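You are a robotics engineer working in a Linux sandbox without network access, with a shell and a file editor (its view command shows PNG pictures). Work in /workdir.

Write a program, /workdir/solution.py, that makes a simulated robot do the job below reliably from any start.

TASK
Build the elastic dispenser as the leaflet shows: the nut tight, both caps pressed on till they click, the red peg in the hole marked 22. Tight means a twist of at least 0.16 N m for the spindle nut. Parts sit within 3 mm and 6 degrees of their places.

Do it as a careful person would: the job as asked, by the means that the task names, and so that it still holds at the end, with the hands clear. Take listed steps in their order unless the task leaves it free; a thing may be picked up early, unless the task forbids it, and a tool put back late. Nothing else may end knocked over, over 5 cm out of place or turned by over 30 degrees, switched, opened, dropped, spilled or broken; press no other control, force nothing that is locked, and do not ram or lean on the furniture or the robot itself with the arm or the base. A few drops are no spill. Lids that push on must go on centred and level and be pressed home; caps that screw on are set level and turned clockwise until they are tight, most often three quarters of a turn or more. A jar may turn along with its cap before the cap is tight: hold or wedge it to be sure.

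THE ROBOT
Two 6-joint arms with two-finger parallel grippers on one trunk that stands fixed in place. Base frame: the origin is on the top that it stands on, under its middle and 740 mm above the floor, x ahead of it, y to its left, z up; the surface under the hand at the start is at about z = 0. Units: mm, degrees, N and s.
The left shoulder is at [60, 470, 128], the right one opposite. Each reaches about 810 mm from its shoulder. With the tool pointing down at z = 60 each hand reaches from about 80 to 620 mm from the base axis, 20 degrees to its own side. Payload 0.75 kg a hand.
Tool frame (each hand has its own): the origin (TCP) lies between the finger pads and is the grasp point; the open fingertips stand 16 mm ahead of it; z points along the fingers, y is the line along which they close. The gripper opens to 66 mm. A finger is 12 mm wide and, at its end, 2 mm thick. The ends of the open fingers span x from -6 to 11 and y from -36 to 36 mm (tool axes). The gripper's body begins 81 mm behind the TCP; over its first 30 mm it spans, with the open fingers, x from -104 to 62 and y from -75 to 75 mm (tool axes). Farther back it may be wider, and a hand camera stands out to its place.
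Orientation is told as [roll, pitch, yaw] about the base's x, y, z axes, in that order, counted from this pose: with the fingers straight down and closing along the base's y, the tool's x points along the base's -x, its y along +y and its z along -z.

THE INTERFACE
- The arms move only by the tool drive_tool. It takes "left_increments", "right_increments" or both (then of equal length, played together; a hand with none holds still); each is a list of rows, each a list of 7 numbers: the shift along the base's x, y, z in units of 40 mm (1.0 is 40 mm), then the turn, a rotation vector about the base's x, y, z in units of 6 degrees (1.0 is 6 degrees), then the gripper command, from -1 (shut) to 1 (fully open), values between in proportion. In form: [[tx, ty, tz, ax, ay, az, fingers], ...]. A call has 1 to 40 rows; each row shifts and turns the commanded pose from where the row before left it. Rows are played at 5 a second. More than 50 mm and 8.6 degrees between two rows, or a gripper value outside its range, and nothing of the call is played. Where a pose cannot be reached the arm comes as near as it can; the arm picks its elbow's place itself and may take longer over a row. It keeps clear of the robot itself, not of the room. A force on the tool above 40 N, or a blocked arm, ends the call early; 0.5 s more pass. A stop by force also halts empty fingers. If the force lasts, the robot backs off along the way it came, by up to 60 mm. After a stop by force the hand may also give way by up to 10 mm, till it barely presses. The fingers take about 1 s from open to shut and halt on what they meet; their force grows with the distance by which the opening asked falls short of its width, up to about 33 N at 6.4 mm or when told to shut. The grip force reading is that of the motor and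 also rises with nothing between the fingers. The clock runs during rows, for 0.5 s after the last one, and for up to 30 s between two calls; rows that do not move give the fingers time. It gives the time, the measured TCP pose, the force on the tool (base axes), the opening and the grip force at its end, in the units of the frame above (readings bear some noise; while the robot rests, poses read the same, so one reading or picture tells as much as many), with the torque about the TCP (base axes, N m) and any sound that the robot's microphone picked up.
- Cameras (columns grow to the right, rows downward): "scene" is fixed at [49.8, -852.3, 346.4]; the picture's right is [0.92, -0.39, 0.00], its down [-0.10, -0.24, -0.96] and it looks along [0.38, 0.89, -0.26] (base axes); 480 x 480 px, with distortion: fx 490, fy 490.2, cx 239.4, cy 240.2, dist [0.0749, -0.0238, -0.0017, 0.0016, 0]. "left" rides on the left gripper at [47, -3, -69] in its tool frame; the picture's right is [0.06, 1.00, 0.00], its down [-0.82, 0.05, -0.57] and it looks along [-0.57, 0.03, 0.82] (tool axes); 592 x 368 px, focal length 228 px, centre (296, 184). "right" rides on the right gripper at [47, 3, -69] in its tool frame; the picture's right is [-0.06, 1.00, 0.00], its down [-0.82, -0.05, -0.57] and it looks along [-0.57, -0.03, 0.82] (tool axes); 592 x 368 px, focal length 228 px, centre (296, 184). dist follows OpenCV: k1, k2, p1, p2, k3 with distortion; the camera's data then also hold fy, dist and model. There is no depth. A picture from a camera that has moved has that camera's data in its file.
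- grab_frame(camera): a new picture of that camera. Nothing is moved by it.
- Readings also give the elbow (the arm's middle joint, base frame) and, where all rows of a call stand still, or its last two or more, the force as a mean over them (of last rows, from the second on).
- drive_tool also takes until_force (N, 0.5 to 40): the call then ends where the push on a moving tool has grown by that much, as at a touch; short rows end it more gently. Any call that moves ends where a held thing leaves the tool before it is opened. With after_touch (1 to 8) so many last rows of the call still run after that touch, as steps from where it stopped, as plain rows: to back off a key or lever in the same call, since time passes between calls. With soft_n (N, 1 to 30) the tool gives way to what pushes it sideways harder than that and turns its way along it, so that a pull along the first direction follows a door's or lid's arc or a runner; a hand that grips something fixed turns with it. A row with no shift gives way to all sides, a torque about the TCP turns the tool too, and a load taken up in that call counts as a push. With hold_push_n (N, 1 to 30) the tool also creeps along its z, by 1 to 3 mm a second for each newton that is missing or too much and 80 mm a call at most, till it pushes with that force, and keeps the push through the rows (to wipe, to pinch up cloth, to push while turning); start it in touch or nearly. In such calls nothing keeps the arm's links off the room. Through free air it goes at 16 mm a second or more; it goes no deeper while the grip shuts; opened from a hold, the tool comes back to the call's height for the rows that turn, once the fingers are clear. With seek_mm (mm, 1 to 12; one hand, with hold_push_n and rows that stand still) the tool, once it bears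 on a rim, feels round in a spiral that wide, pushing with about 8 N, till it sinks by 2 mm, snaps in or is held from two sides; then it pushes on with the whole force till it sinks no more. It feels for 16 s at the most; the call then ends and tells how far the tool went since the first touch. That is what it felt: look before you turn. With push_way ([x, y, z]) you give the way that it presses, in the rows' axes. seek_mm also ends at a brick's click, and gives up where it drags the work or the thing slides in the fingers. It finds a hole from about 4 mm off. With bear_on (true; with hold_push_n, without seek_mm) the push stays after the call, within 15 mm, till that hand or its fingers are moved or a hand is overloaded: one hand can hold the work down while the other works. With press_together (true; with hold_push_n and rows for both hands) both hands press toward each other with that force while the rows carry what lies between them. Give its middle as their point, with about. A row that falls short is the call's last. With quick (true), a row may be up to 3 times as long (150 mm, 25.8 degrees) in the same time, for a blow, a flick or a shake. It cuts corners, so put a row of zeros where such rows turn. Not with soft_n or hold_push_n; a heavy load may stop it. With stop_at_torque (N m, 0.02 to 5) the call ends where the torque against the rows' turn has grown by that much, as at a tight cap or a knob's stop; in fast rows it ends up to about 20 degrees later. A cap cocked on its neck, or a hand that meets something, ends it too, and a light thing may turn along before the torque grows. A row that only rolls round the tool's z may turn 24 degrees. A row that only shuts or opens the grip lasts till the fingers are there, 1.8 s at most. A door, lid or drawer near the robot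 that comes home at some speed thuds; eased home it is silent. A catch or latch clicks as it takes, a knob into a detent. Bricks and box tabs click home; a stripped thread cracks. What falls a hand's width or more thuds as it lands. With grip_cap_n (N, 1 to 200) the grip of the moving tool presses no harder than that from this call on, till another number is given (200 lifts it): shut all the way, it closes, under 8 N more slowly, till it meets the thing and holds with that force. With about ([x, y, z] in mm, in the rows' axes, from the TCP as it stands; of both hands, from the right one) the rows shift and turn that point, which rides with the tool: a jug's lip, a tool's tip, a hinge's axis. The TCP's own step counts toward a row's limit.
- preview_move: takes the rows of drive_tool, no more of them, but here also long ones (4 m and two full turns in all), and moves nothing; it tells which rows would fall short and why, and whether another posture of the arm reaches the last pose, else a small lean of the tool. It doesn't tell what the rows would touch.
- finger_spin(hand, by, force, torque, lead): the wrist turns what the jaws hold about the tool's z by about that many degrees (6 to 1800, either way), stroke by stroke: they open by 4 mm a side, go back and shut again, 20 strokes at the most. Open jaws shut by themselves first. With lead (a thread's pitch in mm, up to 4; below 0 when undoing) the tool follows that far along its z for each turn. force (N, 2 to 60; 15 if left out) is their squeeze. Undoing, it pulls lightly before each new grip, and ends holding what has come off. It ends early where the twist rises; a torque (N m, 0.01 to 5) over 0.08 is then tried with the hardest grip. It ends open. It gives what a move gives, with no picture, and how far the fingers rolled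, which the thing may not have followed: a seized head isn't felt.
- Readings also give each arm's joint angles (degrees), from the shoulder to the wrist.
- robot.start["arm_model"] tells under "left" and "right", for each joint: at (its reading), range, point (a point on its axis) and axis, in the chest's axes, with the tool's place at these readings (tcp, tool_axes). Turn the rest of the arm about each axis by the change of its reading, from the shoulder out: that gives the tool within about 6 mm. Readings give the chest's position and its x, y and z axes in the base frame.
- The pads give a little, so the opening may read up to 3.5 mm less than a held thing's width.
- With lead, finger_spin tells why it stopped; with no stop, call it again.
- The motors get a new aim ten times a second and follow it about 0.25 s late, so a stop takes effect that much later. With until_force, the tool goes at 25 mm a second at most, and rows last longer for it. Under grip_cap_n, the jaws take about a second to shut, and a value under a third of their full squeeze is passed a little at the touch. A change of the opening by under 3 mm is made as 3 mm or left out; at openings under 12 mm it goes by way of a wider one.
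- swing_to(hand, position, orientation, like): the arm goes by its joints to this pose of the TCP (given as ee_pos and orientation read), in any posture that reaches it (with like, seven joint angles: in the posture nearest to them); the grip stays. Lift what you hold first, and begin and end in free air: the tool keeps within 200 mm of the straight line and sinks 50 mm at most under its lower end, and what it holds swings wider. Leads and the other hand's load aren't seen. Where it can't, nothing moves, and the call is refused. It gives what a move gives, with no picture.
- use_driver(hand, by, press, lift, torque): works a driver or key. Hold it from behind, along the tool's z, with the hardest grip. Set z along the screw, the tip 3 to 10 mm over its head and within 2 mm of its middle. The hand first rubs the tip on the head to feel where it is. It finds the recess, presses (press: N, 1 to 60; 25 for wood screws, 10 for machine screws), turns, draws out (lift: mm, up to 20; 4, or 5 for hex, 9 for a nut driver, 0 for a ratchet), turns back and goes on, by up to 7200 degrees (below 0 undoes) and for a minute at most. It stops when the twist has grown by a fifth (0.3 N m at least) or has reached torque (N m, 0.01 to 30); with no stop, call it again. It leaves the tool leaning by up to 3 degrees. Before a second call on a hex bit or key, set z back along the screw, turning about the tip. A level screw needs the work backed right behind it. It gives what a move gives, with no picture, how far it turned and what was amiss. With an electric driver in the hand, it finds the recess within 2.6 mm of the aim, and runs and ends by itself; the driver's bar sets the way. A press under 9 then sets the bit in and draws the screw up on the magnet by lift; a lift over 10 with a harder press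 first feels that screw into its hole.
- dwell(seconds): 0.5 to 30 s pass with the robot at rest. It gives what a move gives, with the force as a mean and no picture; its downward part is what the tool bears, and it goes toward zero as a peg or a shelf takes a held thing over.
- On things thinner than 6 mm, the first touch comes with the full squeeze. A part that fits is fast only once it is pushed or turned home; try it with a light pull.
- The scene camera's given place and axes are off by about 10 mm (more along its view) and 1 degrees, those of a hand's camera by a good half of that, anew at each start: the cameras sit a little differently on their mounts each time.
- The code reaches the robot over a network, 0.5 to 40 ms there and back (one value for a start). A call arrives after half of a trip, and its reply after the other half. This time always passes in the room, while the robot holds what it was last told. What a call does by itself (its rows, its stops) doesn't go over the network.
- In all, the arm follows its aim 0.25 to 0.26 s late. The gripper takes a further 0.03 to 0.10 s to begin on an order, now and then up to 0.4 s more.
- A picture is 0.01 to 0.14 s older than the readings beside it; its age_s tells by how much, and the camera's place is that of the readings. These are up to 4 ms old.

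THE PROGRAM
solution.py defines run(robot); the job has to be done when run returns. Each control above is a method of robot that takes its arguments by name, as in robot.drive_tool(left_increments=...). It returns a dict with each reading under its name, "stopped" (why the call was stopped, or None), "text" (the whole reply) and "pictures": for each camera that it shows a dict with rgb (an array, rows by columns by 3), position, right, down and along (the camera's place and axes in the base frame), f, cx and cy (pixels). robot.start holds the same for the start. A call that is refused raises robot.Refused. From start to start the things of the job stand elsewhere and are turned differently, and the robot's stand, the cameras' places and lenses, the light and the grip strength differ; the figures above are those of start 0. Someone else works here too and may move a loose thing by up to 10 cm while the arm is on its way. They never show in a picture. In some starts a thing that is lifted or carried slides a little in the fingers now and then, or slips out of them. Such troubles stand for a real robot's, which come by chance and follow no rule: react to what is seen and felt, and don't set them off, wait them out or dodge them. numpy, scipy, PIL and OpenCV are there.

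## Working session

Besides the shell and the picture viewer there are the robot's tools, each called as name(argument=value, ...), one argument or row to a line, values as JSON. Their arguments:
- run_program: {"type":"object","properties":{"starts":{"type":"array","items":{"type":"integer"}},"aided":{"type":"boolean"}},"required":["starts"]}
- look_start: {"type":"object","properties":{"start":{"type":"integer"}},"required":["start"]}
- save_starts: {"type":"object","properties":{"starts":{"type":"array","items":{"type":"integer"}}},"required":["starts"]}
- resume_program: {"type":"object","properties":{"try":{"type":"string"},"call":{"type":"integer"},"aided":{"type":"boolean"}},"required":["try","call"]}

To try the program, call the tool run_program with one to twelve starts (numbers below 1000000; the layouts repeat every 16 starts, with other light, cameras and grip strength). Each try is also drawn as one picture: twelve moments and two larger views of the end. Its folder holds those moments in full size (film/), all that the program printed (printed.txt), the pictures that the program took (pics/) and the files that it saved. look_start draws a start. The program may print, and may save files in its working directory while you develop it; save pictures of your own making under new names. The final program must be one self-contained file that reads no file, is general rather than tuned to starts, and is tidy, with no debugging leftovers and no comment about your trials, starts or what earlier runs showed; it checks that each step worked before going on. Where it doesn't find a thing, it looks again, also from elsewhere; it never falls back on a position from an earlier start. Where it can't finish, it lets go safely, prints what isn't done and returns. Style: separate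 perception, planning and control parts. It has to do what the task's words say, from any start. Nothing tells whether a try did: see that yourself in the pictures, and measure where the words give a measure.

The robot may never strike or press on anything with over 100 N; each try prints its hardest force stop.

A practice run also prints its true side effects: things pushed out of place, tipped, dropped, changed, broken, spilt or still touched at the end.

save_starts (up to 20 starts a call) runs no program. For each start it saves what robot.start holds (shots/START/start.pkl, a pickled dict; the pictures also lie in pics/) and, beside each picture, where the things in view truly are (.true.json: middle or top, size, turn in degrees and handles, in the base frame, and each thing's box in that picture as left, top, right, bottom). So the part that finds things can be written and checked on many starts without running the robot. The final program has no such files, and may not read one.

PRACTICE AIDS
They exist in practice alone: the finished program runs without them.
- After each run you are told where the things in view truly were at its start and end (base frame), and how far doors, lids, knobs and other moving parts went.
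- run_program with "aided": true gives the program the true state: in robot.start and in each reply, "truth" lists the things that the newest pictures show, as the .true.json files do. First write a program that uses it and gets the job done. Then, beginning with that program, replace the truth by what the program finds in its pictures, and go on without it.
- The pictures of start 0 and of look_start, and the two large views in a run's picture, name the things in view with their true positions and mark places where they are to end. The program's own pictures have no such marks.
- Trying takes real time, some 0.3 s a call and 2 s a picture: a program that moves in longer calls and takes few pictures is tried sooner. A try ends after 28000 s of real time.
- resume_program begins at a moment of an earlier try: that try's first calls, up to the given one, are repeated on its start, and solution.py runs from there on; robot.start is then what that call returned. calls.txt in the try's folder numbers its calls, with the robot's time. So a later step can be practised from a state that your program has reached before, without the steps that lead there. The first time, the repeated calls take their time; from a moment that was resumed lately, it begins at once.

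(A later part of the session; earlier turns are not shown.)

```bash
cd /workdir && cat src/40_parts.py src/50_planning.py
```

```text
# ----------------------------------------------------------------------------
# Perception: the board and the parts
# ----------------------------------------------------------------------------

FLIP = turn([np.pi, 0, 0])
LEAST_SUPPORT = 0.52


class Part:
    """A part of the kit as it was last seen."""

    def __init__(self, kind, place, merit=0.0):
        self.kind, self.place, self.merit = kind, place, merit

    @property
    def middle(self):
        return apply(self.place, UP * self.kind.shape.height / 2)

    @property
    def lean(self):
        """Degrees from standing upright."""
        return angle_between(self.place[:3, 2], UP)


def find_board(views, base):
    guesses = [pose(p=(base[0, 3] + ahead, base[1, 3] + aside, 0)) for ahead in (115, 135, 155) for aside in (-15, 0, 15)]
    fits = [fit_shape(BOARD, views, guess, (15, 15, 0.01, 0.01, 0.01, 2), reaches=(16, 10, 6, 3, 2)) for guess in guesses]
    fit = max(fits, key=lambda fit: fit.count)
    return fit.place if fit.support > 0.3 else None


def board_colour(views, board):
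    """The logarithms of the board's colour in one camera's views."""
    points = apply(board, list(product(range(-280, 80, 20), range(-350, 351, 20), [BOARD_TOP])))
    points = points[np.abs(apply(inverse(board), points)[:, :2] - (-130, 0)).dot(np.diag([1 / 110, 1 / 180])).max(1) > 1]
    return np.median(np.concatenate([view.colours(points[view.sees(points)]) for view in views]), 0)


def within_work_area(board, points):
    local = apply(inverse(board), points)
    behind_leaflet = (local[..., 0] > LEAFLET_FOOT + 5) & (np.abs(local[..., 1]) < LEAFLET_HALF_WIDTH)
    return ~behind_leaflet & (local[..., 0] > -400) & (local[..., 0] < 200) & (np.abs(local[..., 1]) < 500)


def blended(views, height, measure):
    """The mean over the views of a measure of their maps of one level."""
    total, weight = 0.0, 0.02
    for view in views:
        colours, worth = view.from_above(height)
        total, weight = total + worth * measure(colours - np.float32(view.grey)), weight + worth
    return total / weight


def edge_directions(colours):
    """Edges as complex numbers of twice their normal's angle, strong ones no larger than 1."""
    slope = cv2.Sobel(colours, -1, 0, 1) + 1j * cv2.Sobel(colours, -1, 1, 0)
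    doubled = (slope * slope).sum(2)
    return doubled / (np.abs(doubled) + 0.6)


def likeness(kind, views, level):
    """A map of how much each place looks like a part on this level: by hue if small, else by outline."""
    if kind.shape.radius < 15:
        own = unit(kind.hue).astype(np.float32)
        tint = blended(views, level + 0.55 * kind.shape.height, lambda colours: np.maximum(
            -np.diff(colours) @ own - 1.2 * np.abs(np.diff(colours) @ (own[::-1] * np.float32([1, -1]))), 0))
        return cv2.GaussianBlur(tint, (0, 0), 0.5 * kind.shape.radius / CELL) - cv2.GaussianBlur(tint, (0, 0), 16 / CELL)
    body = kind.shape.solids[0]
    top = body.corners[:, 2].max()
    edges = blended(views, level + top, edge_directions)
    points, _, out = (np.concatenate(column) for column in zip(*body.edges(1e3 * UP)))
    points, out = points[points[:, 2] > top - 0.1], out[points[:, 2] > top - 0.1]
    half, scores = int(kind.shape.radius / CELL) + 4, []
    for yaw in range(0, 180, 10 if kind is BRIDGE else 180):
        stencil = np.zeros((2 * half + 1, 2 * half + 1), complex)
        cells = np.round(points @ turn_z(yaw).T / CELL).astype(int)[:, :2] + half
        np.add.at(stencil, tuple(cells.T), (out @ turn_z(yaw).T @ (1, 1j, 0)) ** 2 / len(points))
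        scores.append(sum(cv2.filter2D(np.float32(part(edges)), -1, cv2.GaussianBlur(part(stencil).copy(), (0, 0), 0.8))
                          for part in (np.real, np.imag)))
    return np.max(scores, 0)


def peaks(scores, radius):
    """The places of a map's peaks, from the highest down to a third of it."""
    least = max(scores.max() / 3, 0.04)
    while scores.max() > least:
        point = GRID[np.unravel_index(scores.argmax(), scores.shape)].astype(float)
        yield point
        scores = scores * (np.linalg.norm(GRID - point, axis=2) > radius)


def best_views(views, point, count):
    """The nearest of the views that show a point."""
    showing = [view for view in views if view.sees(point)[0]]
    return sorted(showing, key=lambda view: np.linalg.norm(point - view.camera[:3, 3]))[:count]


def hue_error(kind, colour):
    """How far a colour, taken against the board's, is from a kind's; 1 is what light can explain."""
    hue, own = -np.diff(colour), np.array(kind.hue)
    strength = np.clip(hue @ own / (own @ own), 0.45, 1.5)
    return np.linalg.norm(hue - strength[..., None] * own, axis=-1) / (0.13 + 0.25 * np.linalg.norm(own))


def has_hue(kind, place, views, others=()):
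    """Whether the pictures have the kind's colour just inside the outline of a part at this place."""
    colours = []
    for view in views:
        match = view.edge_matches(kind.shape, place, others, 1.5)
        if match is not None:
            rim = match.cues == kind.shape.solids[0].colour
            if rim.any():
                inside = view.project(apply(place, match.points[rim])) - 2.5 * match.normals[rim]
                colours.append(log_colour(view.sample(view.rgb, inside[None])[0]) - view.grey)
    return bool(colours) and hue_error(kind, np.median(np.concatenate(colours), 0)) < 1


def bore_evidence(shape, place, views):
    """From -1 to 1: whether the bores that face the cameras look dark."""
    signs = []
    for view, hole in product(views, shape.holes):
        centre = apply(place, hole.centre)
        if hole.dark and hole.facing * unit(view.camera[:3, 3] - centre) @ place[:3, 2] > 0.4:
            inner, outer = (view.colours(apply(place, circle_edge(hole.centre, share * hole.radius)[0])).mean()
                            for share in (0.4, 1.5))
            signs.append(2 * ramp(outer - inner, 0.1, 0.4) - 1)
    return np.mean(signs) if signs else 0.0


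def resting_turns(kind):
    """The ways in which a part can rest, each with the height of its middle."""
    half = kind.shape.height / 2
    if kind is BRIDGE:
        return [(turn_z(yaw), half) for yaw in range(0, 360, 30)]
    turns = [(np.eye(3), half)] + [(FLIP, half)] * (kind in (CAP, PEG))
    if kind in (ROLLER, CAP, PEG):
        turns += [(turn_z(yaw) @ turn([0, np.pi / 2, 0]), kind.shape.radius)
                  for yaw in range(0, 180 if kind is ROLLER else 360, 45)]
    return turns


def refit(part, views, doubt=(5, 5, 5, 4, 4, 8), reaches=(8, 5, 3, 2, 1.5), others=()):
    """The part fitted to the views from where it is thought to be; its merit is 0 where it is not there."""
    shape = part.kind.shape
    fit = fit_shape(shape, views, part.place, doubt, reaches, others, pivot=pose(p=part.middle))
    there = fit.support > LEAST_SUPPORT and fit.count > 25 and has_hue(part.kind, fit.place, views, others)
    return Part(part.kind, fit.place, there * (fit.support + 0.15 * bore_evidence(shape, fit.place, views)))


def identify(kind, views, point, level, others=()):
    """The best fit of a kind of part that rests near a point, on about this level."""
    best = None
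    for R, height in resting_turns(kind):
        guess = pose(R, np.r_[point[:2], level + height] - R[:, 2] * kind.shape.height / 2)
        part = refit(Part(kind, guess), views, (6, 6, 8, 4, 4, 20), others=others)
        part.merit *= 1.0 if part.lean < 30 else 0.92
        best = part if best is None or part.merit > best.merit else best
        if best.merit > 0.84 and kind is not BRIDGE:
            break
    return best


def find_parts(kind, views, allowed, count, levels, others=()):
    """Up to count parts of a kind, the likeliest first; allowed maps the places that may hold one."""
    scores = np.array([likeness(kind, views, level) for level in levels])
    found = []
    for point in islice(peaks(scores.max(0) * allowed, 8 + 0.4 * kind.shape.radius), count + 5):
        level = levels[scores[(slice(None), *cell_of(point))].argmax()]
        near = best_views(views, point + (level + kind.shape.height / 2) * UP, 2)
        part = identify(kind, near, point, level, others) if near else None
        if part and part.merit > 0 and -8 < part.middle[2] < 100:
            found = distinct(found + [part])
        if sum(part.merit > 0.85 for part in found) >= count:
            break
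    return found[:count]


def distinct(parts):
    """The parts by falling merit, without those that overlap a better one."""
    kept = []
    for part in sorted(parts, key=lambda part: -part.merit):
        if all(gap(part.middle, other.middle) > 1.2 * min(part.kind.shape.radius, other.kind.shape.radius)
               for other in kept):
            kept.append(part)
    return kept
# ----------------------------------------------------------------------------
# Planning
# ----------------------------------------------------------------------------

LONGEST_STRETCH = 585.0
JOINT_LIMITS = np.array([(-120, 150), (-40, 64), (15, 160), (-100, 100), (22, 119), (-162, 162)], float)


def reachable(chain, tool, stretch=LONGEST_STRETCH):
    joints = chain.backward(tool)
    return chain.stretch(tool) <= stretch and bool(np.all((joints > JOINT_LIMITS[:, 0]) & (joints < JOINT_LIMITS[:, 1])))


def lean(toward, degrees):
    """The rotation that swings a hanging tool's fingers toward a bearing."""
    return turn(heading(toward - 90) * np.radians(degrees))


def parking(chain):
    return pose(tool_turn(30 * chain.sign), (190, -390 * chain.sign, 260))


def viewpoint(chain, point, distance, spin, outward=0.0, sideways=0.0):
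    """A tool pose whose camera has the point in the free part of its picture, or None.

    spin turns the hand from the arm's own bearing; it leans in or out as far as it has to.
    """
    way = bearing(point - chain.shoulder)
    in_tool = np.array([47.0, 0.0, -68.5]) + distance * unit([-0.2, 0.0, 1.0])
    for degrees in sorted(np.arange(-30, 56, 5), key=lambda degrees: abs(degrees - outward)):
        R = lean(way + 90, sideways) @ lean(way, degrees) @ tool_turn(way + spin)
        tool = pose(R, point - R @ in_tool)
        if reachable(chain, tool, LONGEST_STRETCH - 15):
            return tool
    return None




CLUTTER = 40.0
ROBOT_FEET = (((0, 0), 75), ((40, 470), 125), ((40, -470), 125))


def stamp(heights, shape, place):
    """Raises a map of heights to the top of a shape."""
    corners = apply(place, shape.corners)
    (x0, y0), (x1, y1) = cell_of(corners.min(0) - 3), cell_of(corners.max(0) + 3)
    window, to_shape = heights[x0:x1 + 1, y0:y1 + 1], inverse(place)
    start = apply(to_shape, GRID[x0:x1 + 1, y0:y1 + 1].reshape(-1, 3) + 400 * UP)
    for solid in shape.solids:
        near, far = solid.span(start, np.tile(-to_shape[:3, 2], (len(start), 1)), 0.3)
        np.maximum(window, np.where(near < far, 400 - near, 0).reshape(window.shape), out=window)


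def widened(heights, margin):
    size = 2 * int(round(margin / CELL)) + 1
    return cv2.dilate(heights, cv2.getStructuringElement(cv2.MORPH_ELLIPSE, (size, size)))


class Terrain:
    """The heights of all that stands on the table, for a hand that comes from above.

    Beside the board other things may lie, except close to a part of the kit.
    """

    def __init__(self, board, things, bare=()):
        local = apply(inverse(board), GRID)
        heights = np.full(GRID.shape[:2], CLUTTER, np.float32)
        for part in bare:
            heights[np.linalg.norm(GRID - part.middle * (1, 1, 0), axis=2) < part.kind.width / 2 + 34] = 0
        self.inset = (BOARD_HALF - np.abs(local[..., :2])).min(2)
        heights[self.inset > 0] = BOARD_TOP
        leaflet = (local[..., 0] > LEAFLET_FOOT - 4) & (np.abs(local[..., 1]) < LEAFLET_HALF_WIDTH + 4)
        heights[leaflet] = 20 + LEAFLET_SLOPE * (local[leaflet, 0] - LEAFLET_FOOT + 4)
        for at, radius in ROBOT_FEET:
            heights[np.linalg.norm(GRID[..., :2] - at, axis=2) < radius] = 110
        for shape, place in [(Shape(BOARD.solids[1:]), board), *things]:
            stamp(heights, shape, place)
        self.heights = heights
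        self.tight, self.loose, self.wide = (widened(heights, margin) for margin in (2, 6, 14))

    def rises(self, points):
        """How far points have to rise to clear the things, with three side margins."""
        cells = cell_of(points)
        return np.array([(heights[cells] - points[:, 2]).max() for heights in (self.tight, self.loose, self.wide)])

    def free_spots(self, radius):
        """Places on the board where a part of this radius can be set down."""
        free = (widened(self.heights * (self.inset > 0), radius + 8) < BOARD_TOP + 1) & (self.inset > min(radius, 14) + 8)
        free &= (widened(self.heights * (GRID[..., 0] < 150), radius + 8) < 100)
        return GRID[::6, ::6][free[::6, ::6]] + BOARD_TOP * UP


# A way to move a part: the arm, the tool's pose for the pick, the part's poses of which one is
# to be reached, and whether those are its seat.
Move = namedtuple("Move", "cost side pick targets final")
TILTS = (0, 8, 16, 24, 32, 40, 45, 50, -10, -20, -30, -35, -40)
YAWS = range(0, 360, 10)
TIP_CLEARANCE = 2.0


def pick_opening(kind):
    return min(kind.width + 16, FULL_OPEN)


def release_opening(kind):
    return kind.width + 9


def posture_cost(chain, tool):
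    """Grows as the arm nears the ends of its reach; infinite beyond them."""
    if not (reachable(chain, tool, 596) and reachable(chain, shifted(tool, 45 * UP), 603)):
        return np.inf
    joints = chain.backward(tool)
    excess = np.array([chain.stretch(tool) - 545, -20 - joints[1], 45 - joints[4], joints[4] - 105, abs(joints[5]) - 125])
    return (np.maximum(excess, 0) / (30, 12, 15, 10, 40)).dot(np.maximum(excess, 0) / (30, 12, 15, 10, 40)) \
        + abs(joints[5]) / 400 + abs(joints[3]) / 80 + (angle_between(tool[:3, 2], -UP) / 22) ** 2


def placing_cost(chain, tool, checks, slack):
    """The cost of a tool pose, and how far it has to be raised to clear the (terrain, points) checks."""
    cost = posture_cost(chain, tool)
    if cost == np.inf:
        return cost, 0.0
    tight, loose, wide = np.max([terrain.rises(apply(tool, points)) for terrain, points in checks], 0) + TIP_CLEARANCE
    rise = max(tight, 0.0)
    crowding = 1.2 * ramp(loose - rise, 0, 6) + 0.5 * ramp(wide - rise, 0, 10)
    return (cost + 0.3 * rise + crowding if rise <= slack else np.inf), rise


def squared_to(tool, part):
    """The part's pose in the tool's frame; a round part is turned to share the fingers' closing line."""
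    held = inverse(tool) @ part.place
    if part.kind is not BRIDGE:
        held[:3, :3] = held[:3, :3] @ turn_z(bearing(held[1, :3]) - 90)
    return held


def centred(held, kind):
    """A part's pose in the tool's frame once the fingers have shut on it."""
    square = turn_between(held[:3, 1], (0, np.sign(held[1, 1]), 0)) @ held[:3, :3]
    return pose(square, apply(held, kind.grip * UP) * (1, 0, 1) - kind.grip * square[:, 2])


class Planner:
    """Chooses arm and grip for a part, and a place in between where one grip cannot do it."""

    def __init__(self, chains, terrain):
        """terrain(part) gives the Terrain with that part added, or without it for None."""
        self.chains, self.terrain, self.bare = chains, terrain, terrain(None)
        self.hands = {}

    def hand(self, opening):
        if opening not in self.hands:
            self.hands[opening] = hand_points(opening)
        return self.hands[opening]

    def picks(self, part, side):
        """For each angle between tool and part, the cheapest pick as (cost, tool)."""
        kind, axis = part.kind, part.place[:3, 2]
        standing = abs(axis[2]) > 0.7
        level = turn_between(UP, axis * np.sign(axis[2])) if standing else np.eye(3)
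        along = bearing(part.place[:3, 0] if standing else axis)
        checks = [(self.terrain(part), self.hand(pick_opening(kind))), (self.bare, self.hand(kind.width))]
        groups = [YAWS] if standing and kind is not BRIDGE else [[along], [along + 180]]
        for tilt, yaws in product(TILTS, groups):
            options = []
            for yaw in yaws:
                R = level @ tool_turn(yaw, tilt)
                tool = pose(R, apply(part.place, kind.grip * UP) - R @ GRIP_POINT)
                cost, rise = placing_cost(self.chains[side], tool, checks, 5.0)
                options.append((cost, shifted(tool, rise * UP)))
            cost, tool = min(options, key=lambda option: option[0])
            if cost < np.inf:
                yield cost, tool

    def put(self, kind, side, held, targets, steepest=90.0):
        """The cheapest of the part's target poses as (cost, pose), raised as the hand needs it."""
        checks = [(self.bare, self.hand(release_opening(kind))), (self.bare, self.hand(kind.width))]
        best = (np.inf, None)
        for extra, target in targets:
            tool = target @ inverse(held)
            if angle_between(tool[:3, 2], -UP) <= steepest:
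                cost, rise = placing_cost(self.chains[side], tool, checks, 5.0)
                best = min(best, (cost + extra, shifted(target, rise * UP)), key=lambda option: option[0])
        return best

    def move(self, part, picks, targets, final):
        """The cheapest Move from (side, cost, tool) picks to (extra cost, pose) targets, or None."""
        best = None
        for side, cost, tool in sorted(picks, key=lambda pick: pick[1]):
            if best is None or cost < best.cost:
                cost += self.put(part.kind, side, squared_to(tool, part), targets,
                                 steepest_at_seat(part.kind) if final else 90.0)[0]
                if cost < (best.cost if best else np.inf):
                    best = Move(cost, side, tool, targets, final)
        return best

    def all_picks(self, part):
        return [(side, *pick) for side in SIDES for pick in self.picks(part, side)]

    def plan(self, part, seat):
        """The next Move on the part's way to its seat, or None."""
        picks = self.all_picks(part)
        seated = [(0.0, seat @ pose(turn_z(yaw))) for yaw in ((0,) if part.kind is BRIDGE else YAWS)]
        best = self.move(part, picks, seated, True)
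        if best is not None and best.cost < 6:
            return best
        relays = [self.relay(part, picks, spot, seated) for spot in self.relay_spots(part, seat)]
        return min(filter(None, [best] + relays), key=lambda move: move.cost, default=None)

    def relay_spots(self, part, seat):
        """A few free places, spread out, near both the part's arm and the seat's."""
        spots = self.bare.free_spots(part.kind.shape.radius)
        shoulders = [min((chain.shoulder for chain in self.chains.values()), key=lambda shoulder: gap(shoulder, point))
                     for point in (part.middle, seat[:3, 3])]
        strain = sum(np.maximum(np.linalg.norm((spots - shoulder)[:, :2], axis=1) - 450, 0) for shoulder in shoulders)
        room = distance_transform_edt(self.bare.heights < BOARD_TOP + 1, CELL)[cell_of(spots)]
        chosen = []
        for spot in spots[np.argsort(strain - 1.5 * np.minimum(room, 90) + 0.05 * np.linalg.norm(spots - part.middle, axis=1))]:
            if len(chosen) < 5 and all(gap(spot, other) > 45 for other in chosen):
                chosen.append(spot)
        return chosen

    def relay(self, part, picks, spot, seated):
        """The Move that sets the part down at a spot, a quarter turn nearer to upright if it isn't."""
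        kind = part.kind
        rest = 90.0 if part.lean > 135 else 0.0
        slants = (0, 10, 20) if kind in (CAP, ROLLER) and part.lean > 45 else (0,)
        targets = []
        for yaw, slant, way in product(YAWS, slants, (1, -1) if slants[-1] or rest else (1,)):
            R = turn_z(yaw) @ turn([0, way * np.radians(rest + slant), 0])
            corners = kind.shape.corners @ R.T
            middle = R[:, 2] * kind.shape.height / 2
            targets.append((slant / 8, pose(R, spot - np.r_[middle[:2], corners[:, 2].min()])))
        move = self.move(part, picks, targets, False)
        if move is None or rest:
            return move
        there = Part(kind, self.put(kind, move.side, squared_to(move.pick, part), targets)[1])
        there.place = pose(turn_z(bearing(there.place[:3, 1]) - 90), spot)
        onward = self.move(there, self.all_picks(there), seated, True)
        return onward and move._replace(cost=move.cost + onward.cost + 3)


def steepest_at_seat(kind):
    """How far the tool may lean at the seat: the nut is spun about it, and a cap is pressed along it."""
    return 4.0 if kind is NUT else 26.0 if kind is CAP else 55.0
```

```bash
cd /workdir && cat src/60_arm.py src/70_job.py; cat build.py tmp/dbg.py tmp/r0.py tmp/r1.py tmp/res.sh
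```

```text
# ----------------------------------------------------------------------------
# Control: one arm
# ----------------------------------------------------------------------------

class Trouble(Exception):
    """A step did not go as it should."""


class Arm:
    """Moves a tool to true poses, closing the loop on the readings."""

    FRICTION = np.array([0.22, 0.55, 0.5, 0.1, 0.11, 0.28])
    LEAST_MOVE = np.array([0.08, 0.08, 0.08, 0.04, 0.04, 0.08])
    GAIN = 0.8
    ROWS_PER_CALL = 40

    def __init__(self, robot, side, calibration, readings):
        self.robot, self.side, self.calibration, self.readings = robot, side, calibration, readings
        self.chain = calibration.chains[side]
        self.lead = np.zeros(6)
        self.asked = FULL_OPEN

    def reading(self, name):
        return np.asarray(self.readings[f"{self.side}_{name}"], float)

    @property
    def joints(self):
        R = Rotation.from_euler("xyz", self.reading("orientation"), degrees=True).as_matrix()
        return self.chain.backward(pose(R @ TOOL_DOWN, self.reading("ee_pos")))

    @property
    def tool(self):
        return self.calibration.tool(self.side, self.joints)

    @property
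    def opening(self):
        return float(self.reading("width"))

    def call(self, control, **arguments):
        try:
            reply = getattr(self.robot, control)(**arguments)
        except self.robot.Refused as refusal:
            raise Trouble(f"{control} was refused: {refusal}") from refusal
        self.readings.update(reply)
        return reply

    def play(self, steps, **options):
        """Plays steps of the commanded pose (mm and radians); gives the last reply."""
        rows = [[*map(float, np.r_[step[:3] / 40, np.degrees(step[3:]) / 6]), 2 * self.asked / FULL_OPEN - 1]
                for step in steps]
        for first in range(0, len(rows), self.ROWS_PER_CALL):
            reply = self.call("drive_tool", **{f"{self.side}_increments": rows[first:first + self.ROWS_PER_CALL]},
                              **options)
            if reply["stopped"]:
                break
        return reply

    def follow(self, path, **options):
        """Runs through joint readings, one a row, leading each joint by its friction."""
        start = before = self.joints
        lead, aims = self.lead, [start + self.lead]
        for joints in path:
            moves = np.abs(joints - before) > self.LEAST_MOVE
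            lead = np.where(moves, np.sign(joints - before) * self.FRICTION, lead)
            before = np.where(moves, joints, before)
            aims.append(joints + lead)
        poses = [self.chain.forward(aim - self.chain.sag(aim)) for aim in aims]
        reply = self.play([np.r_[b[:3, 3] - a[:3, 3], turn_of(b[:3, :3] @ a[:3, :3].T)]
                           for a, b in zip(poses, poses[1:])], **options)
        moved = self.joints - start
        stuck = np.clip(aims[-1] - self.joints, -self.FRICTION, self.FRICTION)
        sliding = np.where(np.abs(moved) > 1.5, lead, np.sign(moved) * self.FRICTION)
        self.lead = np.where(np.abs(moved) > 2 * self.LEAST_MOVE, sliding, stuck)
        if reply["stopped"]:
            raise Trouble(f"the {self.side} arm was stopped: {reply['stopped']}")

    def line(self, start, end, pace):
        """Poses along a straight way, eased in and out, of about pace mm a row at the fastest."""
        first, last = self.chain.backward(start), self.chain.backward(end)
        turned = max(np.degrees(np.linalg.norm(turn_of(end[:3, :3] @ start[:3, :3].T))),
                     np.abs(last - first)[[0, 3, 5]].sum())
        count = int(np.ceil(1.3 * max(np.linalg.norm(end[:3, 3] - start[:3, 3]) / pace, turned / 6.5, 0.1)))
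        shares = np.arange(1, count + 1) / count
        shares -= 0.3 * np.sin(2 * np.pi * shares) / (2 * np.pi)
        return [pose(self.chain.forward(first + share * (last - first))[:3, :3],
                     start[:3, 3] + share * (end[:3, 3] - start[:3, 3])) for share in shares]

    def move(self, *stations, pace=38.0, **options):
        path = [self.tool]
        for station in stations:
            path += self.line(path[-1], station, pace)
        self.follow([self.calibration.joints(self.side, tool) for tool in path[1:]], **options)

    def nudge(self, point, aim, drop=0.0):
        """Lowers the tool by drop while the wrist alone swings a point of it over the aim."""
        joints = self.calibration.joints(self.side, shifted(self.tool, -drop * UP)) if drop else self.joints
        where = apply(self.calibration.tool(self.side, joints), point)
        levers = np.array([apply(self.calibration.tool(self.side, joints + np.eye(6)[k]), point) - where for k in (3, 4)])
        joints[3:5] += np.linalg.solve(levers[:, :2].T, self.GAIN * (aim - where)[:2])
        self.follow([(self.joints + joints) / 2, joints])

    def travel(self, target, terrain, load=()):
        """Goes up, across and down to a pose, clear of the terrain with the hand and its load."""
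        points = np.concatenate([hand_points(max(self.opening, self.asked))[::2], np.reshape(load, (-1, 3))])
        start = self.tool
        low = min(start[2, 3], target[2, 3])
        way = [start] + self.line(start, target, 14.0)
        clear = max(tool[2, 3] + terrain.rises(apply(tool, points))[2] for tool in way) + 16
        level = max(clear, low)
        stations = [shifted(tool, (level - tool[2, 3]) * UP) for tool in (start, target) if tool[2, 3] < level - 3]
        self.move(*stations, target)

    def lower(self, point, aim, step=4.0):
        """Brings a point of the tool down on a plumb line to the aim; tells whether it got there."""
        stalls = 0
        for _ in range(60):
            height = apply(self.tool, point)[2] - aim[2]
            if height < 0.7 or stalls == 3:
                break
            drop = min(step, height + 0.3)
            self.nudge(point, aim, drop)
            sunk = height - (apply(self.tool, point)[2] - aim[2])
            stalls = stalls + 1 if sunk < 0.25 * drop else 0
            note(f"  lower {(apply(self.tool, point) - aim).round(1)} F{self.reading('contact_force').round()}", 2)  #D
        return height < 0.7

    def grip(self, opening, **options):
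        """Asks for an opening in mm and waits for the fingers."""
        self.asked = float(np.clip(opening, 0, FULL_OPEN))
        return self.play([np.zeros(6)] * 3, **options)

    def look(self):
        picture = self.robot.grab_frame(camera=self.side)["pictures"][self.side]
        return HandView(picture, self.side, self.joints, self.opening, self.calibration)


# ----------------------------------------------------------------------------
# Control: the job
# ----------------------------------------------------------------------------

WORK_MIDDLE = np.array([325.0, 0.0, 25.0])
# Distance, spin, outward and sideways lean, and the aim's shift toward the arm.
CALIBRATION_LOOKS = ((260, -130, 20, -10, 30), (200, -60, 15, 20, 70), (300, 0, 35, 0, 0),
                     (240, 120, 25, 10, 40), (220, 45, 10, -20, 60))


class Job:
    def __init__(self, robot):
        self.calibration = Calibration()
        readings = dict(robot.start)
        self.arms = {side: Arm(robot, side, self.calibration, readings) for side in SIDES}
        self.board, self.loose, self.fitted, self.working = None, [], [], None

    def park(self, arm):
        arm.move(parking(arm.chain))

    def first_sight_of_base(self, arm):
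        for shift, distance in ((0, 350), (-110, 350), (110, 350)):
            tool = viewpoint(arm.chain, WORK_MIDDLE + (0, shift, 0), distance, -58 * arm.chain.sign, 10)
            if tool is not None:
                arm.move(tool)
                view = arm.look()
                fit = find_base(view, self.calibration.base)
                if fit is not None:
                    return view, fit.place
        raise Trouble("the base was not found")

    def calibrate(self, arm):
        sign = arm.chain.sign
        view, guess = self.first_sight_of_base(arm)
        views, middle = [view], np.r_[guess[:2, 3], BOARD_TOP + 15]
        for distance, spin, outward, sideways, nearer in CALIBRATION_LOOKS:
            aim = middle + nearer * heading(bearing(arm.chain.shoulder - middle))
            tool = viewpoint(arm.chain, aim, distance, sign * spin, outward, sign * sideways)
            if tool is not None:
                arm.move(tool)
                views.append(arm.look())
        return self.calibration.learn(views)

    def survey(self, arm):
        """Pictures of this arm's half of the table."""
        views, sign = [], arm.chain.sign
        for x, aside in ((490, 130), (480, 350), (340, 390), (200, 360), (190, 130), (335, 190)):
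            aim = np.array([x, self.calibration.base[1, 3] - sign * aside, 20.0])
            tool = viewpoint(arm.chain, aim, 290, -bearing(aim - arm.chain.shoulder))
            if tool is not None:
                arm.move(tool)
                views.append(arm.look())
        return views

    def get_ready(self):
        self.park(self.arms["left"])
        views = []
        for side in ("right", "left"):
            arm = self.arms[side]
            if not self.calibrate(arm):
                raise Trouble("calibration failed")
            views += self.survey(arm)
            self.park(arm)
        for view in views:
            view.locate(self.calibration)
        self.base = self.calibration.base
        self.board = find_board(views, self.base)
        for side in SIDES:
            self.calibration.greys[side][:] = board_colour([view for view in views if view.side == side], self.board)
        self.take_stock(views)

    def things(self, without=None):
        """All that stands on the board, as (shape, place)."""
        return [(BASE, self.base)] + [(part.kind.shape, part.place) for part in self.loose + self.fitted
                                      if part is not without]

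    def terrain(self, without=None, added=None):
        things = self.things(without) + ([(added.kind.shape, added.place)] if added else [])
        return Terrain(self.board, things, self.loose)

    def take_stock(self, views):
        self.loose = []
        for kind in sorted(LEAFLET_ORDER, key=lambda kind: -kind.shape.radius):
            count = len(kind.seats) - sum(part.kind is kind for part in self.fitted)
            taken = np.zeros(GRID.shape[:2], np.float32)
            for part in self.loose + self.fitted:
                stamp(taken, part.kind.shape, part.place)
            allowed = within_work_area(self.board, GRID) & (taken == 0)
            levels = (BOARD_TOP, BOARD_TOP + 10) if kind in (WASHER, BRIDGE) else (BOARD_TOP, 0.0)
            if count:
                self.loose += find_parts(kind, views, allowed, count, levels, self.things())
        note("stock " + " ".join(f"{show(p)}" for p in self.loose), 1)  #D

    def use(self, side):
        """The arm of this side, with the other one out of its way."""
        if self.working not in (None, side):
            other = self.arms[self.working]
            other.travel(parking(other.chain), self.terrain())
        self.working = side
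        return self.arms[side]

    def close_looks(self, point, size):
        """Two pictures of a point from different sides, by the arm that is nearer."""
        side = min(SIDES, key=lambda side: gap(point, self.arms[side].chain.shoulder) - 60 * (side == self.working))
        arm, terrain, views = self.use(side), self.terrain(), []
        arm.grip(FULL_OPEN)
        for spin, sideways in ((0, 22), (0, -12), (0, -25), (60, 10), (-60, -10), (0, 0)):
            tool = viewpoint(arm.chain, point, 160 + 0.8 * size, spin, 0, sideways * arm.chain.sign)
            if len(views) < 2 and tool is not None and terrain.rises(apply(tool, hand_points(FULL_OPEN)))[2] < -12:
                arm.travel(tool, terrain)
                views.append(arm.look())
        return views

    def inspect(self, part):
        """Looks at a part from near by and brings its place up to date."""
        views = self.close_looks(part.middle, part.kind.shape.radius)
        others = self.things(part)
        level = apply(part.place, part.kind.shape.corners)[:, 2].min()
        seen = refit(part, views, others=others)
        if seen.merit < 0.85:
            seen = max(seen, identify(part.kind, views, part.middle, level, others), key=lambda seen: seen.merit)
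        note(f"inspect {show(seen)}", 1)  #D
        if seen.merit == 0:
            raise Trouble(f"the {part.kind.name} is not where it was")
        part.place = seen.place

    def pick(self, arm, part, tool):
        """Takes a part with the tool at this pose; gives its pose in the tool's frame."""
        kind, held = part.kind, inverse(tool) @ part.place
        arm.asked = pick_opening(kind)
        top = apply(part.place, kind.shape.corners)[:, 2].max()
        above = top + 10 - apply(tool, GRIP_POINT)[2] + 8
        arm.travel(shifted(tool, (above + 12) * UP), self.terrain())
        arm.move(shifted(tool, above * UP), pace=8)
        seen = refit(part, [arm.look()], (4, 4, 1, 1, 1, 3), others=self.things(part))
        note(f"above {show(seen)} moved {(seen.middle - part.middle).round(1)} arm {(arm.tool - tool)[:3, 3].round(1)}", 1)  #D
        if seen.merit == 0:
            raise Trouble(f"the {kind.name} is not where it was")
        tool = shifted(tool, seen.middle - part.middle)
        part.place = seen.place
        arm.lower(GRIP_POINT, apply(tool, GRIP_POINT), 6.0)
        note(f"at grasp {(arm.tool - tool)[:3, 3].round(1)}", 1)  #D
        held = squared_to(arm.tool, part)
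        arm.grip(0, grip_cap_n=200)
        note(f"width {arm.opening} force {arm.reading('finger_force')}", 1)  #D
        if not -7 < arm.opening - kind.width < 2:
            raise Trouble(f"the fingers missed the {kind.name}")
        arm.move(shifted(arm.tool, 25 * UP), pace=10)
        return centred(held, kind)

    def sight(self, arm, part, held, seat):
        """From one picture: the part's pose in the fingers, and where its seat is for this arm."""
        view, kind = arm.look(), part.kind
        fit = fit_shape(kind.shape, [view], view.tool @ held, (2, 0.3, 1.5, 0.6, 3, 0.6), (10, 6, 3, 2, 1.5),
                        pivot=view.tool @ pose(p=GRIP_POINT))
        others = [(kind.shape, fit.place)] + self.things(part)[1:]
        base = fit_shape(BASE, [view], self.base, (1.5, 1.5, 1, 0.15, 0.15, 0.3), (6, 3, 2, 1.5), others,
                         pivot=self.base @ pose(p=seat))
        note(f"sight held s{fit.support:.2f} n{fit.count} d{(offset_of(inverse(view.tool) @ fit.place @ inverse(held)) / DEGREES)[4:5].round(1)}{(inverse(view.tool) @ fit.place - held)[:3, 3].round(1)} base s{base.support:.2f} n{base.count} d{(apply(base.place, seat) - apply(self.base, seat)).round(1)}", 1)  #D
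        keep(view, [(kind.shape, fit.place), (BASE, base.place)], "sight")  #D
        return inverse(view.tool) @ fit.place, base.place if base.support > 0.5 and base.count > 40 else self.base

    def insert(self, arm, part, held, move, seat):
        kind = part.kind
        planner = Planner(self.calibration.chains, lambda added: self.terrain(part, added))
        _, target = planner.put(kind, arm.side, held, move.targets, steepest_at_seat(kind))
        over = kind.entry - seat[2] + 9
        arm.travel(shifted(target, (over + 12) * UP) @ inverse(held), planner.bare, apply(held, kind.shape.corners))
        arm.move(shifted(target, (over + 3) * UP) @ inverse(held), pace=6)
        held, base = self.sight(arm, part, held, seat)
        aim = apply(base, seat)
        foot = held[:3, 3]
        note(f"hover {(apply(arm.tool, foot) - aim).round(1)} lean {angle_between((arm.tool @ held)[:3, 2], UP):.1f}", 1)  #D
        checkpoint(self, "hover " + kind.name, side=arm.side, part=part, held=held, aim=aim, seat=seat)  #D
        self.descend(arm, part, held, aim, seat)

    def descend(self, arm, part, held, aim, seat):
        kind, foot = part.kind, held[:3, 3]
        entered = arm.lower(foot, aim + max(kind.entry - seat[2] - 7, 0) * UP, 3.5)
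        note(f"entered {entered} {(apply(arm.tool, foot) - aim).round(1)} F{arm.reading('contact_force').round()}", 1)  #D
        if entered:
            done = arm.lower(foot, aim, 7.0)
            note(f"down {done} {(apply(arm.tool, foot) - aim).round(1)} F{arm.reading('contact_force').round()}", 1)  #D
        if kind is NUT:
            checkpoint(self, "nut on", side=arm.side, part=part, held=held, aim=aim, seat=seat)  #D
        if kind is CAP:
            checkpoint(self, "cap on", side=arm.side, part=part, held=held, aim=aim, seat=seat)  #D
        arm.grip(release_opening(kind))
        arm.move(shifted(arm.tool, (kind.shape.height + 15) * UP), pace=10)

    def set_down(self, arm, part, held, move):
        kind = part.kind
        planner = Planner(self.calibration.chains, lambda added: self.terrain(part, added))
        _, target = planner.put(kind, arm.side, held, move.targets)
        tool = target @ inverse(held)
        arm.travel(shifted(tool, 25 * UP), planner.bare, apply(held, kind.shape.corners))
        arm.lower(GRIP_POINT, apply(tool, GRIP_POINT), 6.0)
        part.place = arm.tool @ held
        arm.grip(release_opening(kind))
        arm.move(shifted(arm.tool, (kind.shape.height + 15) * UP), pace=10)

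    def fit_part(self, kind, seat):
        for _ in range(4):
            goal = self.base @ pose(p=seat)
            part = min((part for part in self.loose if part.kind is kind), key=lambda part: gap(part.middle, goal[:3, 3]))
            self.inspect(part)
            move = Planner(self.calibration.chains, lambda added: self.terrain(part, added)).plan(part, goal)
            if move is None:
                raise Trouble(f"no way to move the {kind.name}")
            note(f"plan {move.side} final {move.final} tilt {angle_between(move.pick[:3, 2], -UP):.0f} cost {move.cost:.1f}", 1)  #D
            arm = self.use(move.side)
            held = self.pick(arm, part, move.pick)
            if move.final:
                self.insert(arm, part, held, move, seat)
                self.loose.remove(part)
                self.fitted.append(Part(kind, goal))
                return
            self.set_down(arm, part, held, move)

    def assemble(self):
        for kind, seat in [(kind, seat) for kind in LEAFLET_ORDER for seat in kind.seats][len(self.fitted):]:
            checkpoint(self, kind.name)  #D
            self.fit_part(kind, seat)
import glob,sys,re
final='--final' in sys.argv
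parts=[open(f).read().rstrip('\n') for f in sorted(glob.glob('/workdir/src/*.py'))]
text='\n\n\n'.join(parts)+'\n'
text=text.replace('import Rotation\n\n\n#','import Rotation\n\n#')
if final: text=''.join(l for l in text.splitlines(True) if not l.rstrip().endswith('#D'))
for extra in sys.argv[1:]:
    if not extra.startswith('--'): text+='\n\n'+open(extra).read()
compile(text,'solution.py','exec')
open('/workdir/solution.py','w').write(text)
import pickle,os,time,copyreg,traceback
np.set_printoptions(precision=1,suppress=True,linewidth=200)
DBG=dict(calls=0,level=1,log=None,kept=0,robot=None,t0=time.process_time(),stop=None)
class Spy:
    def __init__(s,r): s._r=r; s.start=r.start; s.Refused=r.Refused; s.truth={}; s.last=None
    def __getattr__(s,n):
        f=getattr(s._r,n)
        def g(**k):
            DBG['calls']+=1; r=f(**k); s.last=r
            if r.get('truth'): s.truth=r['truth']
            t=r.get('text','')
            snd=[l for l in t.splitlines() if 'sound' in l.lower() or 'heard' in l.lower()]
            if r.get('stopped') or snd: note(f"   !{n} {str(r.get('stopped'))[:110]} {snd}",1)
            return r
        return g
def note(t,level=1):
    if DBG['log'] is None: DBG['log']=open('dbg.txt','w')
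    DBG['log'].write(f"{DBG['calls']} {t}\n"); DBG['log'].flush()
    if level<=0: print(t)
def show(p): return f"{p.kind.name.split()[-1]}{p.middle.round().astype(int)}t{p.lean:.0f}m{p.merit:.2f}"
def keep(view,items,tag):
    DBG['kept']+=1
    pickle.dump((dict((k,view.picture[k]) for k in('rgb','f','cx','cy')),view.side,view.joints,view.opening,[(SHAPES.index(s),T) for s,T in items]),open(f"k{DBG['calls']:04d}_{tag}.pkl",'wb'))
SHAPES=[k.shape for k in LEAFLET_ORDER]+[BASE,BOARD]
class P_(pickle.Pickler):
    def persistent_id(s,o):
        if isinstance(o,Spy): return 'robot'
        if isinstance(o,Kind): return 'k%d'%[k.name for k in LEAFLET_ORDER].index(o.name)
        if isinstance(o,type) and o.__name__ in globals() and globals()[o.__name__] is o and o.__module__==Job.__module__: return 'c'+o.__name__
class U_(pickle.Unpickler):
    def persistent_load(s,i): return DBG['robot'] if i=='robot' else LEAFLET_ORDER[int(i[1:])] if i[0]=='k' else globals()[i[1:]]
def checkpoint(job,tag,**extra):
    note(f"== {tag}  clock {job.arms['left'].readings.get('clock')} cpu {time.process_time()-DBG['t0']:.0f}",1)
    rd=job.arms['left'].readings
    for k in ('pictures','truth','text'): rd.pop(k,None)
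    P_(open(f"cp{DBG['calls']:04d}.pkl",'wb')).dump((job,extra,DBG['calls']))
    if DBG['stop'] and tag.startswith(DBG['stop']): raise SystemExit
def restore(robot,path):
    DBG['robot']=Spy(robot); job,extra,calls=U_(open(path,'rb')).load(); DBG['calls']=calls
    return job,extra
def run(robot):
    DBG['robot']=robot=Spy(robot); job=Job(robot); DBG['stop']='nut on'
    try:
        job.get_ready(); job.assemble()
    except SystemExit: pass
    except Exception: note(traceback.format_exc(),0)
def run(robot):
    job,x=restore(robot,CP); DBG['stop']=STOP
    try: job.assemble()
    except SystemExit: pass
    except Exception: note(traceback.format_exc(),0)
#!/bin/bash
# usage: res.sh run call stop [script]
printf "CP='/workdir/runs/$1/cp%04d.pkl'\nSTOP='$3' or None\n" $2 > /workdir/tmp/cfg.py
cd /workdir; python build.py tmp/dbg.py tmp/cfg.py ${4:-tmp/r1.py}
```

View /workdir/start0/pics/000_scene.png

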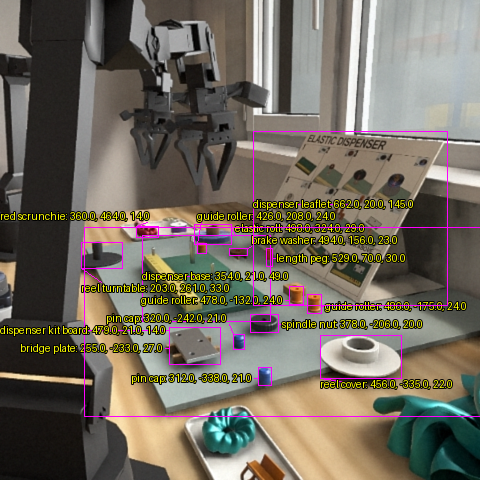

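```bash
cd /workdir && cat tmp/n1.py tmp/kv.py tmp/pl1.py; ls runs; cat runs/021_start0/dbg.txt | tail -70
```

```text
def brief(a,tag,foot=None,aim=None):
    note(f"{tag} {(apply(a.tool,foot)-aim).round(1)} lean {angle_between(a.tool[:3,2],-UP):.1f} q6 {a.joints[5]:.0f} F{a.reading('contact_force')} T{np.round(a.reading('wrist_torque'),2).tolist()} w{a.opening}",1)
def roll(a,deg,**o):
    n=int(np.ceil(abs(deg)/20)); q=a.joints
    a.follow([q+np.eye(6)[5]*a.chain.sign*deg*(k+1)/n for k in range(n)],**o)
def run(robot):
    job,x=restore(robot,CP); a=job.arms[x['side']]; foot=np.array([0.5,0,19.5]); aim=x['aim']
    nut=Part(NUT,pose(p=aim+8.5*UP))
    def truth(nut):
        v=a.look(); g=DBG['robot'].truth
        seen=refit(nut,[v],(2,2,2,.3,.3,.3)); keep(v,[(NUT.shape,seen.place)],'nut')
        note(f"{(seen.place[:3,3]-aim).round(1)} m{seen.merit:.2f} "+str([ (t['centre'],t['yaw']) for t in g if t['name'] in('dispenser base','spindle nut')]))
        return seen
    def square():
        R=turn_between(a.tool[:3,2],-UP)@a.tool[:3,:3]; a.move(pose(R,nut.place[:3,3]-R@foot),pace=4)
    for k in range(2):
        F=a.reading('contact_force')-(0,0,3)
        r=a.play([np.r_[F*.25,0,0,0]]*2)
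    r=a.grip(56)
    for stroke in range(12):
        roll(a,-140-a.chain.sign*a.joints[5]); brief(a,'back',foot,nut.place[:3,3])
        nut=truth(nut); square(); a.nudge(foot,nut.place[:3,3])
        r=a.grip(0,grip_cap_n=200); brief(a,'shut',foot,nut.place[:3,3])
        stop=False
        if stroke<6: roll(a,300); brief(a,'turn',foot,nut.place[:3,3])
        else:
            roll(a,150)
            for k in range(18):
                roll(a,8); note(f"q6 {a.joints[5]:.1f} Tz {a.reading('wrist_torque')[2]} w {a.opening}")
                if a.reading('wrist_torque')[2]>.36: break
            stop=True
            r=a.grip(56); brief(a,'open',foot,nut.place[:3,3]); truth(nut)
            roll(a,-90); square(); r=a.grip(0); brief(a,'shut',foot,nut.place[:3,3])
            for k in range(4):
                roll(a,2); note(f"q6 {a.joints[5]:.1f} Tz {a.reading('wrist_torque')[2]} w {a.opening}")
        r=a.grip(56)
        if stop: break
    truth(nut)
exec(open('/workdir/tmp/dev.py').read()); exec(open('/workdir/tmp/dbg.py').read())
def job_of(run):
    f=sorted(glob.glob(f'/workdir/runs/{run}/cp*.pkl'))[-1]; return U_(open(f,'rb')).load()[0]
def kept(f,cal):
    p,side,q,w,items=pickle.load(open(f,'rb')); return HandView(p,side,q,w,cal),[(SHAPES[k],T) for k,T in items]
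if __name__=='__main__':
    run=sys.argv[1]; job=job_of(run); ims=[]
    fs=sorted(glob.glob(f'/workdir/runs/{run}/k*{sys.argv[2]}*.pkl'))
    if len(sys.argv)>3: fs=[f for f in fs if int(os.path.basename(f)[1:5]) in map(int,sys.argv[3:])]
    for f in fs:
        v,items=kept(f,job.calibration); im=draw(v,items,1.5,(96,0,400,300)); cv2.putText(im,os.path.basename(f),(5,440),0,.6,(0,255,255)); ims.append(im)
    mont(ims,3,'/workdir/tmp/m.png')
exec(open('/workdir/tmp/dev.py').read())
NM=dict(zip(('brake washer','reel turntable','elastic roll','reel cover','spindle nut','guide roller','bridge plate','pin cap','length peg'),LEAFLET_ORDER))
def truth_of(n):
    T=[]
    for f in glob.glob(f'/workdir/shots/{n%16}/pics/*.true.json'):
        for t in json.load(open(f))['things']:
            if not any(t['name']==u['name'] and t['centre']==u['centre'] for u in T): T.append(t)
    return T
chains={s:Kinematics(s) for s in SIDES}
for n in map(int,sys.argv[1:]):
    tr=truth_of(n); g=lambda nm:[t for t in tr if t['name']==nm][0]
    b=g('dispenser kit board'); board=pose(turn_z(b['yaw']+90),[*b['centre'][:2],0]); b=g('dispenser base'); base=pose(turn_z(b['yaw']),[*b['centre'][:2],12])
    loose=[]
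    for t in tr:
        if t['name'] in NM:
            k=NM[t['name']]; R=turn_z(t['yaw'])@(FLIP if t['tilt']>90 else np.eye(3))
            loose.append(Part(k,pose(R,np.array(t['centre'])-R[:,2]*k.shape.height/2*1.0)))
            if t['tilt']<3: loose[-1].place[2,3]=t['foot_top_z'][0]
    fitted=[]; print(n,'base',b['centre'],b['yaw'],len(loose),end=': ')
    for kind in LEAFLET_ORDER:
        for seat in kind.seats:
            c=[p for p in loose if p.kind is kind]
            if not c: print('MISSING',kind.name,end='; '); continue
            part=c[0]; loose.remove(part); S=base@pose(p=seat)
            for step in range(4):
                t0=time.time()
                terrain=lambda p:Terrain(board,[(BASE,base)]+[(q.kind.shape,q.place) for q in loose+fitted+([p] if p else [])],loose+[part])
                P=Planner(chains,terrain); m=P.plan(part,S)
                if m is None: print(kind.name.split()[-1],'NONE',end='; '); break
                held=squared_to(m.pick,part); c,put=P.put(kind,m.side,held,m.targets); T=put@inverse(held)
                print(f"{kind.name.split()[-1][:4]}{'' if m.final else '*'+str(put[:2,3].round().astype(int))} {m.side[0]} {angle_between(m.pick[:3,2],-UP):.0f}/{angle_between(T[:3,2],-UP):.0f} c{m.cost:.1f}"+(f" {time.time()-t0:.0f}s" if time.time()-t0>3 else ''),end='; ')
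                if m.final: break
                part=Part(kind,put)
                if part.lean>60: 
                    R=turn_z(bearing(put[:3,2]))@turn([0,np.pi/2,0]); part=Part(kind,pose(R,np.r_[part.middle[:2],12+kind.shape.radius]-R[:,2]*kind.shape.height/2))
                else: part=Part(kind,pose(turn_z(bearing(put[:3,0])),np.r_[part.middle[:2],12]))
            fitted.append(Part(kind,S))
    print()
002_start0
003_start7
004_start0
005_start0
005_start6
006_start1
006_start7
007_start1
008_start0
008_start7
009_start0
010_start3
011_start3
012_start20
012_start3
013_start3
014_start17
014_start19
014_start21
014_start23
014_start34
014_start36
014_start38
014_start44
015_start0
016_start0
017_start0
018_start0
019_start0
020_start0
021_start0
273 back [ -2.1   0.8 -15. ] lean 1.4 q6 140 F[ 1.2 -1.2 -0.1] T[0.02, 0.05, -0.02] w55.8
274 [-0.2 -0.6  8.5] m0.84 [([354.0, 21.0, 49.0], -90.0), ([372.0, 111.0, 90.0], 153.0)]
277 shut [-0.2 -0.4  5. ] lean 0.3 q6 140 F[-1.  -1.6 -1.3] T[-0.04, 0.03, -0.04] w38.4
278 turn [ 0.3 -0.2  4.2] lean 0.6 q6 -160 F[ 0.  -2.  -3.4] T[-0.01, -0.04, 0.07] w38.2
280 back [ 1.8 -3.  10.9] lean 1.3 q6 139 F[ 1.9 -1.9  0.7] T[0.04, -0.01, -0.01] w56.2
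281 [-0.4 -0.4  7.1] m1.00 [([354.0, 21.0, 49.0], -90.0), ([372.0, 111.0, 89.0], -145.0)]
284 shut [ 0.2  2.6 -7. ] lean 0.3 q6 140 F[ 1.8 -0.4  4.4] T[0.02, 0.2, 0.0] w39.8
285 turn [-3.3  2.4 -8.3] lean 0.8 q6 -159 F[-3.   3.   2.2] T[0.17, -0.2, 0.04] w39.7
287 back [-3.4  1.7 -7.8] lean 0.8 q6 140 F[-2.3  2.1  0.1] T[-0.03, -0.01, -0.05] w55.7
288 [-1.3  0.7  6.1] m0.88 [([353.0, 22.0, 49.0], -90.0), ([371.0, 112.0, 88.0], -86.0)]
291 shut [-0.3 -0.3 -2.8] lean 0.9 q6 140 F[ 0.  -0.6 -0.2] T[0.1, -0.09, 0.05] w40.8
292 turn [-0.2 -0.1 -2.6] lean 1.4 q6 -160 F[-2.1 -1.2 -2.5] T[0.09, 0.02, 0.08] w40.6
294 back [ 3.9 -2.8  2. ] lean 1.8 q6 139 F[ 2.7 -3.3  0.1] T[0.04, 0.01, -0.01] w55.7
295 [-1.3  0.4  5.3] m0.94 [([353.0, 22.0, 49.0], -90.0), ([371.0, 112.0, 87.0], -24.0)]
298 shut [-0.2  3.7 -7. ] lean 0.6 q6 141 F[-1.1  3.   1.7] T[0.08, -0.06, -0.01] w37.6
299 turn [-4.6  3.2 -8.4] lean 1.5 q6 -158 F[-5.1  5.4  7.1] T[0.09, -0.19, 0.07] w37.6
301 back [-4.6 -0.5 -8.1] lean 0.8 q6 140 F[-0.5 -0.1  0.8] T[0.0, 0.02, -0.01] w55.7
302 [-3.3  1.6  3.7] m0.87 [([352.0, 23.0, 49.0], -89.0), ([369.0, 113.0, 86.0], 39.0)]
305 shut [ 0.1  0.6 -0.3] lean 0.7 q6 139 F[ 0.5 -1.  -0.7] T[-0.05, -0.09, -0.03] w40.6
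306 turn [-0.4  0.2 -0.5] lean 1.2 q6 -161 F[ 1.4 -2.8 -3. ] T[0.04, 0.02, 0.02] w40.5
308 back [ 1.9 -0.8  3.5] lean 1.6 q6 139 F[ 1.5 -2.5  0.8] T[0.02, 0.0, 0.0] w56.5
309 [-3.2  1.4  3. ] m0.98 [([352.0, 23.0, 49.0], -89.0), ([369.0, 113.0, 85.0], 98.0)]
312 shut [ 0.1  0.7 -6.8] lean 0.2 q6 141 F[1.4 1.  1.2] T[-0.07, -0.03, -0.01] w40.3
313 turn [-0.4  0.6 -8.2] lean 0.4 q6 -159 F[ 0.4  1.4 -0.3] T[-0.06, -0.05, 0.07] w40.3
315 back [-2.4  0.  -7.9] lean 0.3 q6 140 F[-0.9  0.5  1. ] T[0.03, -0.01, 0.0] w56.3
316 [-3.4  1.7  2.1] m0.89 [([352.0, 23.0, 49.0], -89.0), ([369.0, 113.0, 84.0], 158.0)]
319 shut [ 0.5 -0.6 -2. ] lean 0.4 q6 140 F[ 0.2 -1.   0. ] T[0.02, 0.05, -0.06] w37.8
321 q6 -17.8 Tz 0.05 w 37.8
322 q6 -25.9 Tz 0.06 w 37.8
323 q6 -34.1 Tz 0.06 w 37.8
324 q6 -41.8 Tz 0.07 w 37.8
325 q6 -50.1 Tz 0.06 w 37.8
326 q6 -58.4 Tz 0.07 w 37.8
327 q6 -66.2 Tz 0.06 w 37.8
328 q6 -74.6 Tz 0.04 w 37.8
329 q6 -82.2 Tz 0.09 w 37.8
330 q6 -90.6 Tz 0.07 w 37.8
331 q6 -98.7 Tz 0.07 w 37.8
332 q6 -106.8 Tz 0.07 w 37.8
333 q6 -114.7 Tz 0.07 w 37.8
334 q6 -122.8 Tz 0.1 w 37.9
335 q6 -131.1 Tz 0.06 w 37.9
336 q6 -139.0 Tz 0.05 w 37.9
337 q6 -146.8 Tz 0.09 w 37.9
338 q6 -155.0 Tz 0.08 w 37.9
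339 open [ 0.7 -0.6 -1.7] lean 2.2 q6 -155 F[ 0.5 -0.9 -1.6] T[-0.03, -0.08, 0.02] w55.8
340 [-3.4  1.8  0.9] m0.95 [([352.0, 23.0, 49.0], -89.0), ([369.0, 113.0, 83.0], -135.0)]
343 shut [ 1.1  2.1 -0.4] lean 0.4 q6 -64 F[-2.5  4.2  0.3] T[-0.19, 0.12, -0.08] w37.8
344 q6 -65.6 Tz 0.05 w 37.8
345 q6 -67.5 Tz 0.07 w 37.8
346 q6 -69.5 Tz 0.05 w 37.8
347 q6 -71.3 Tz 0.11 w 37.8
349 [-2.9  1.8  0.6] m0.76 [([352.0, 23.0, 49.0], -89.0), ([369.0, 113.0, 83.0], -143.0)]
```

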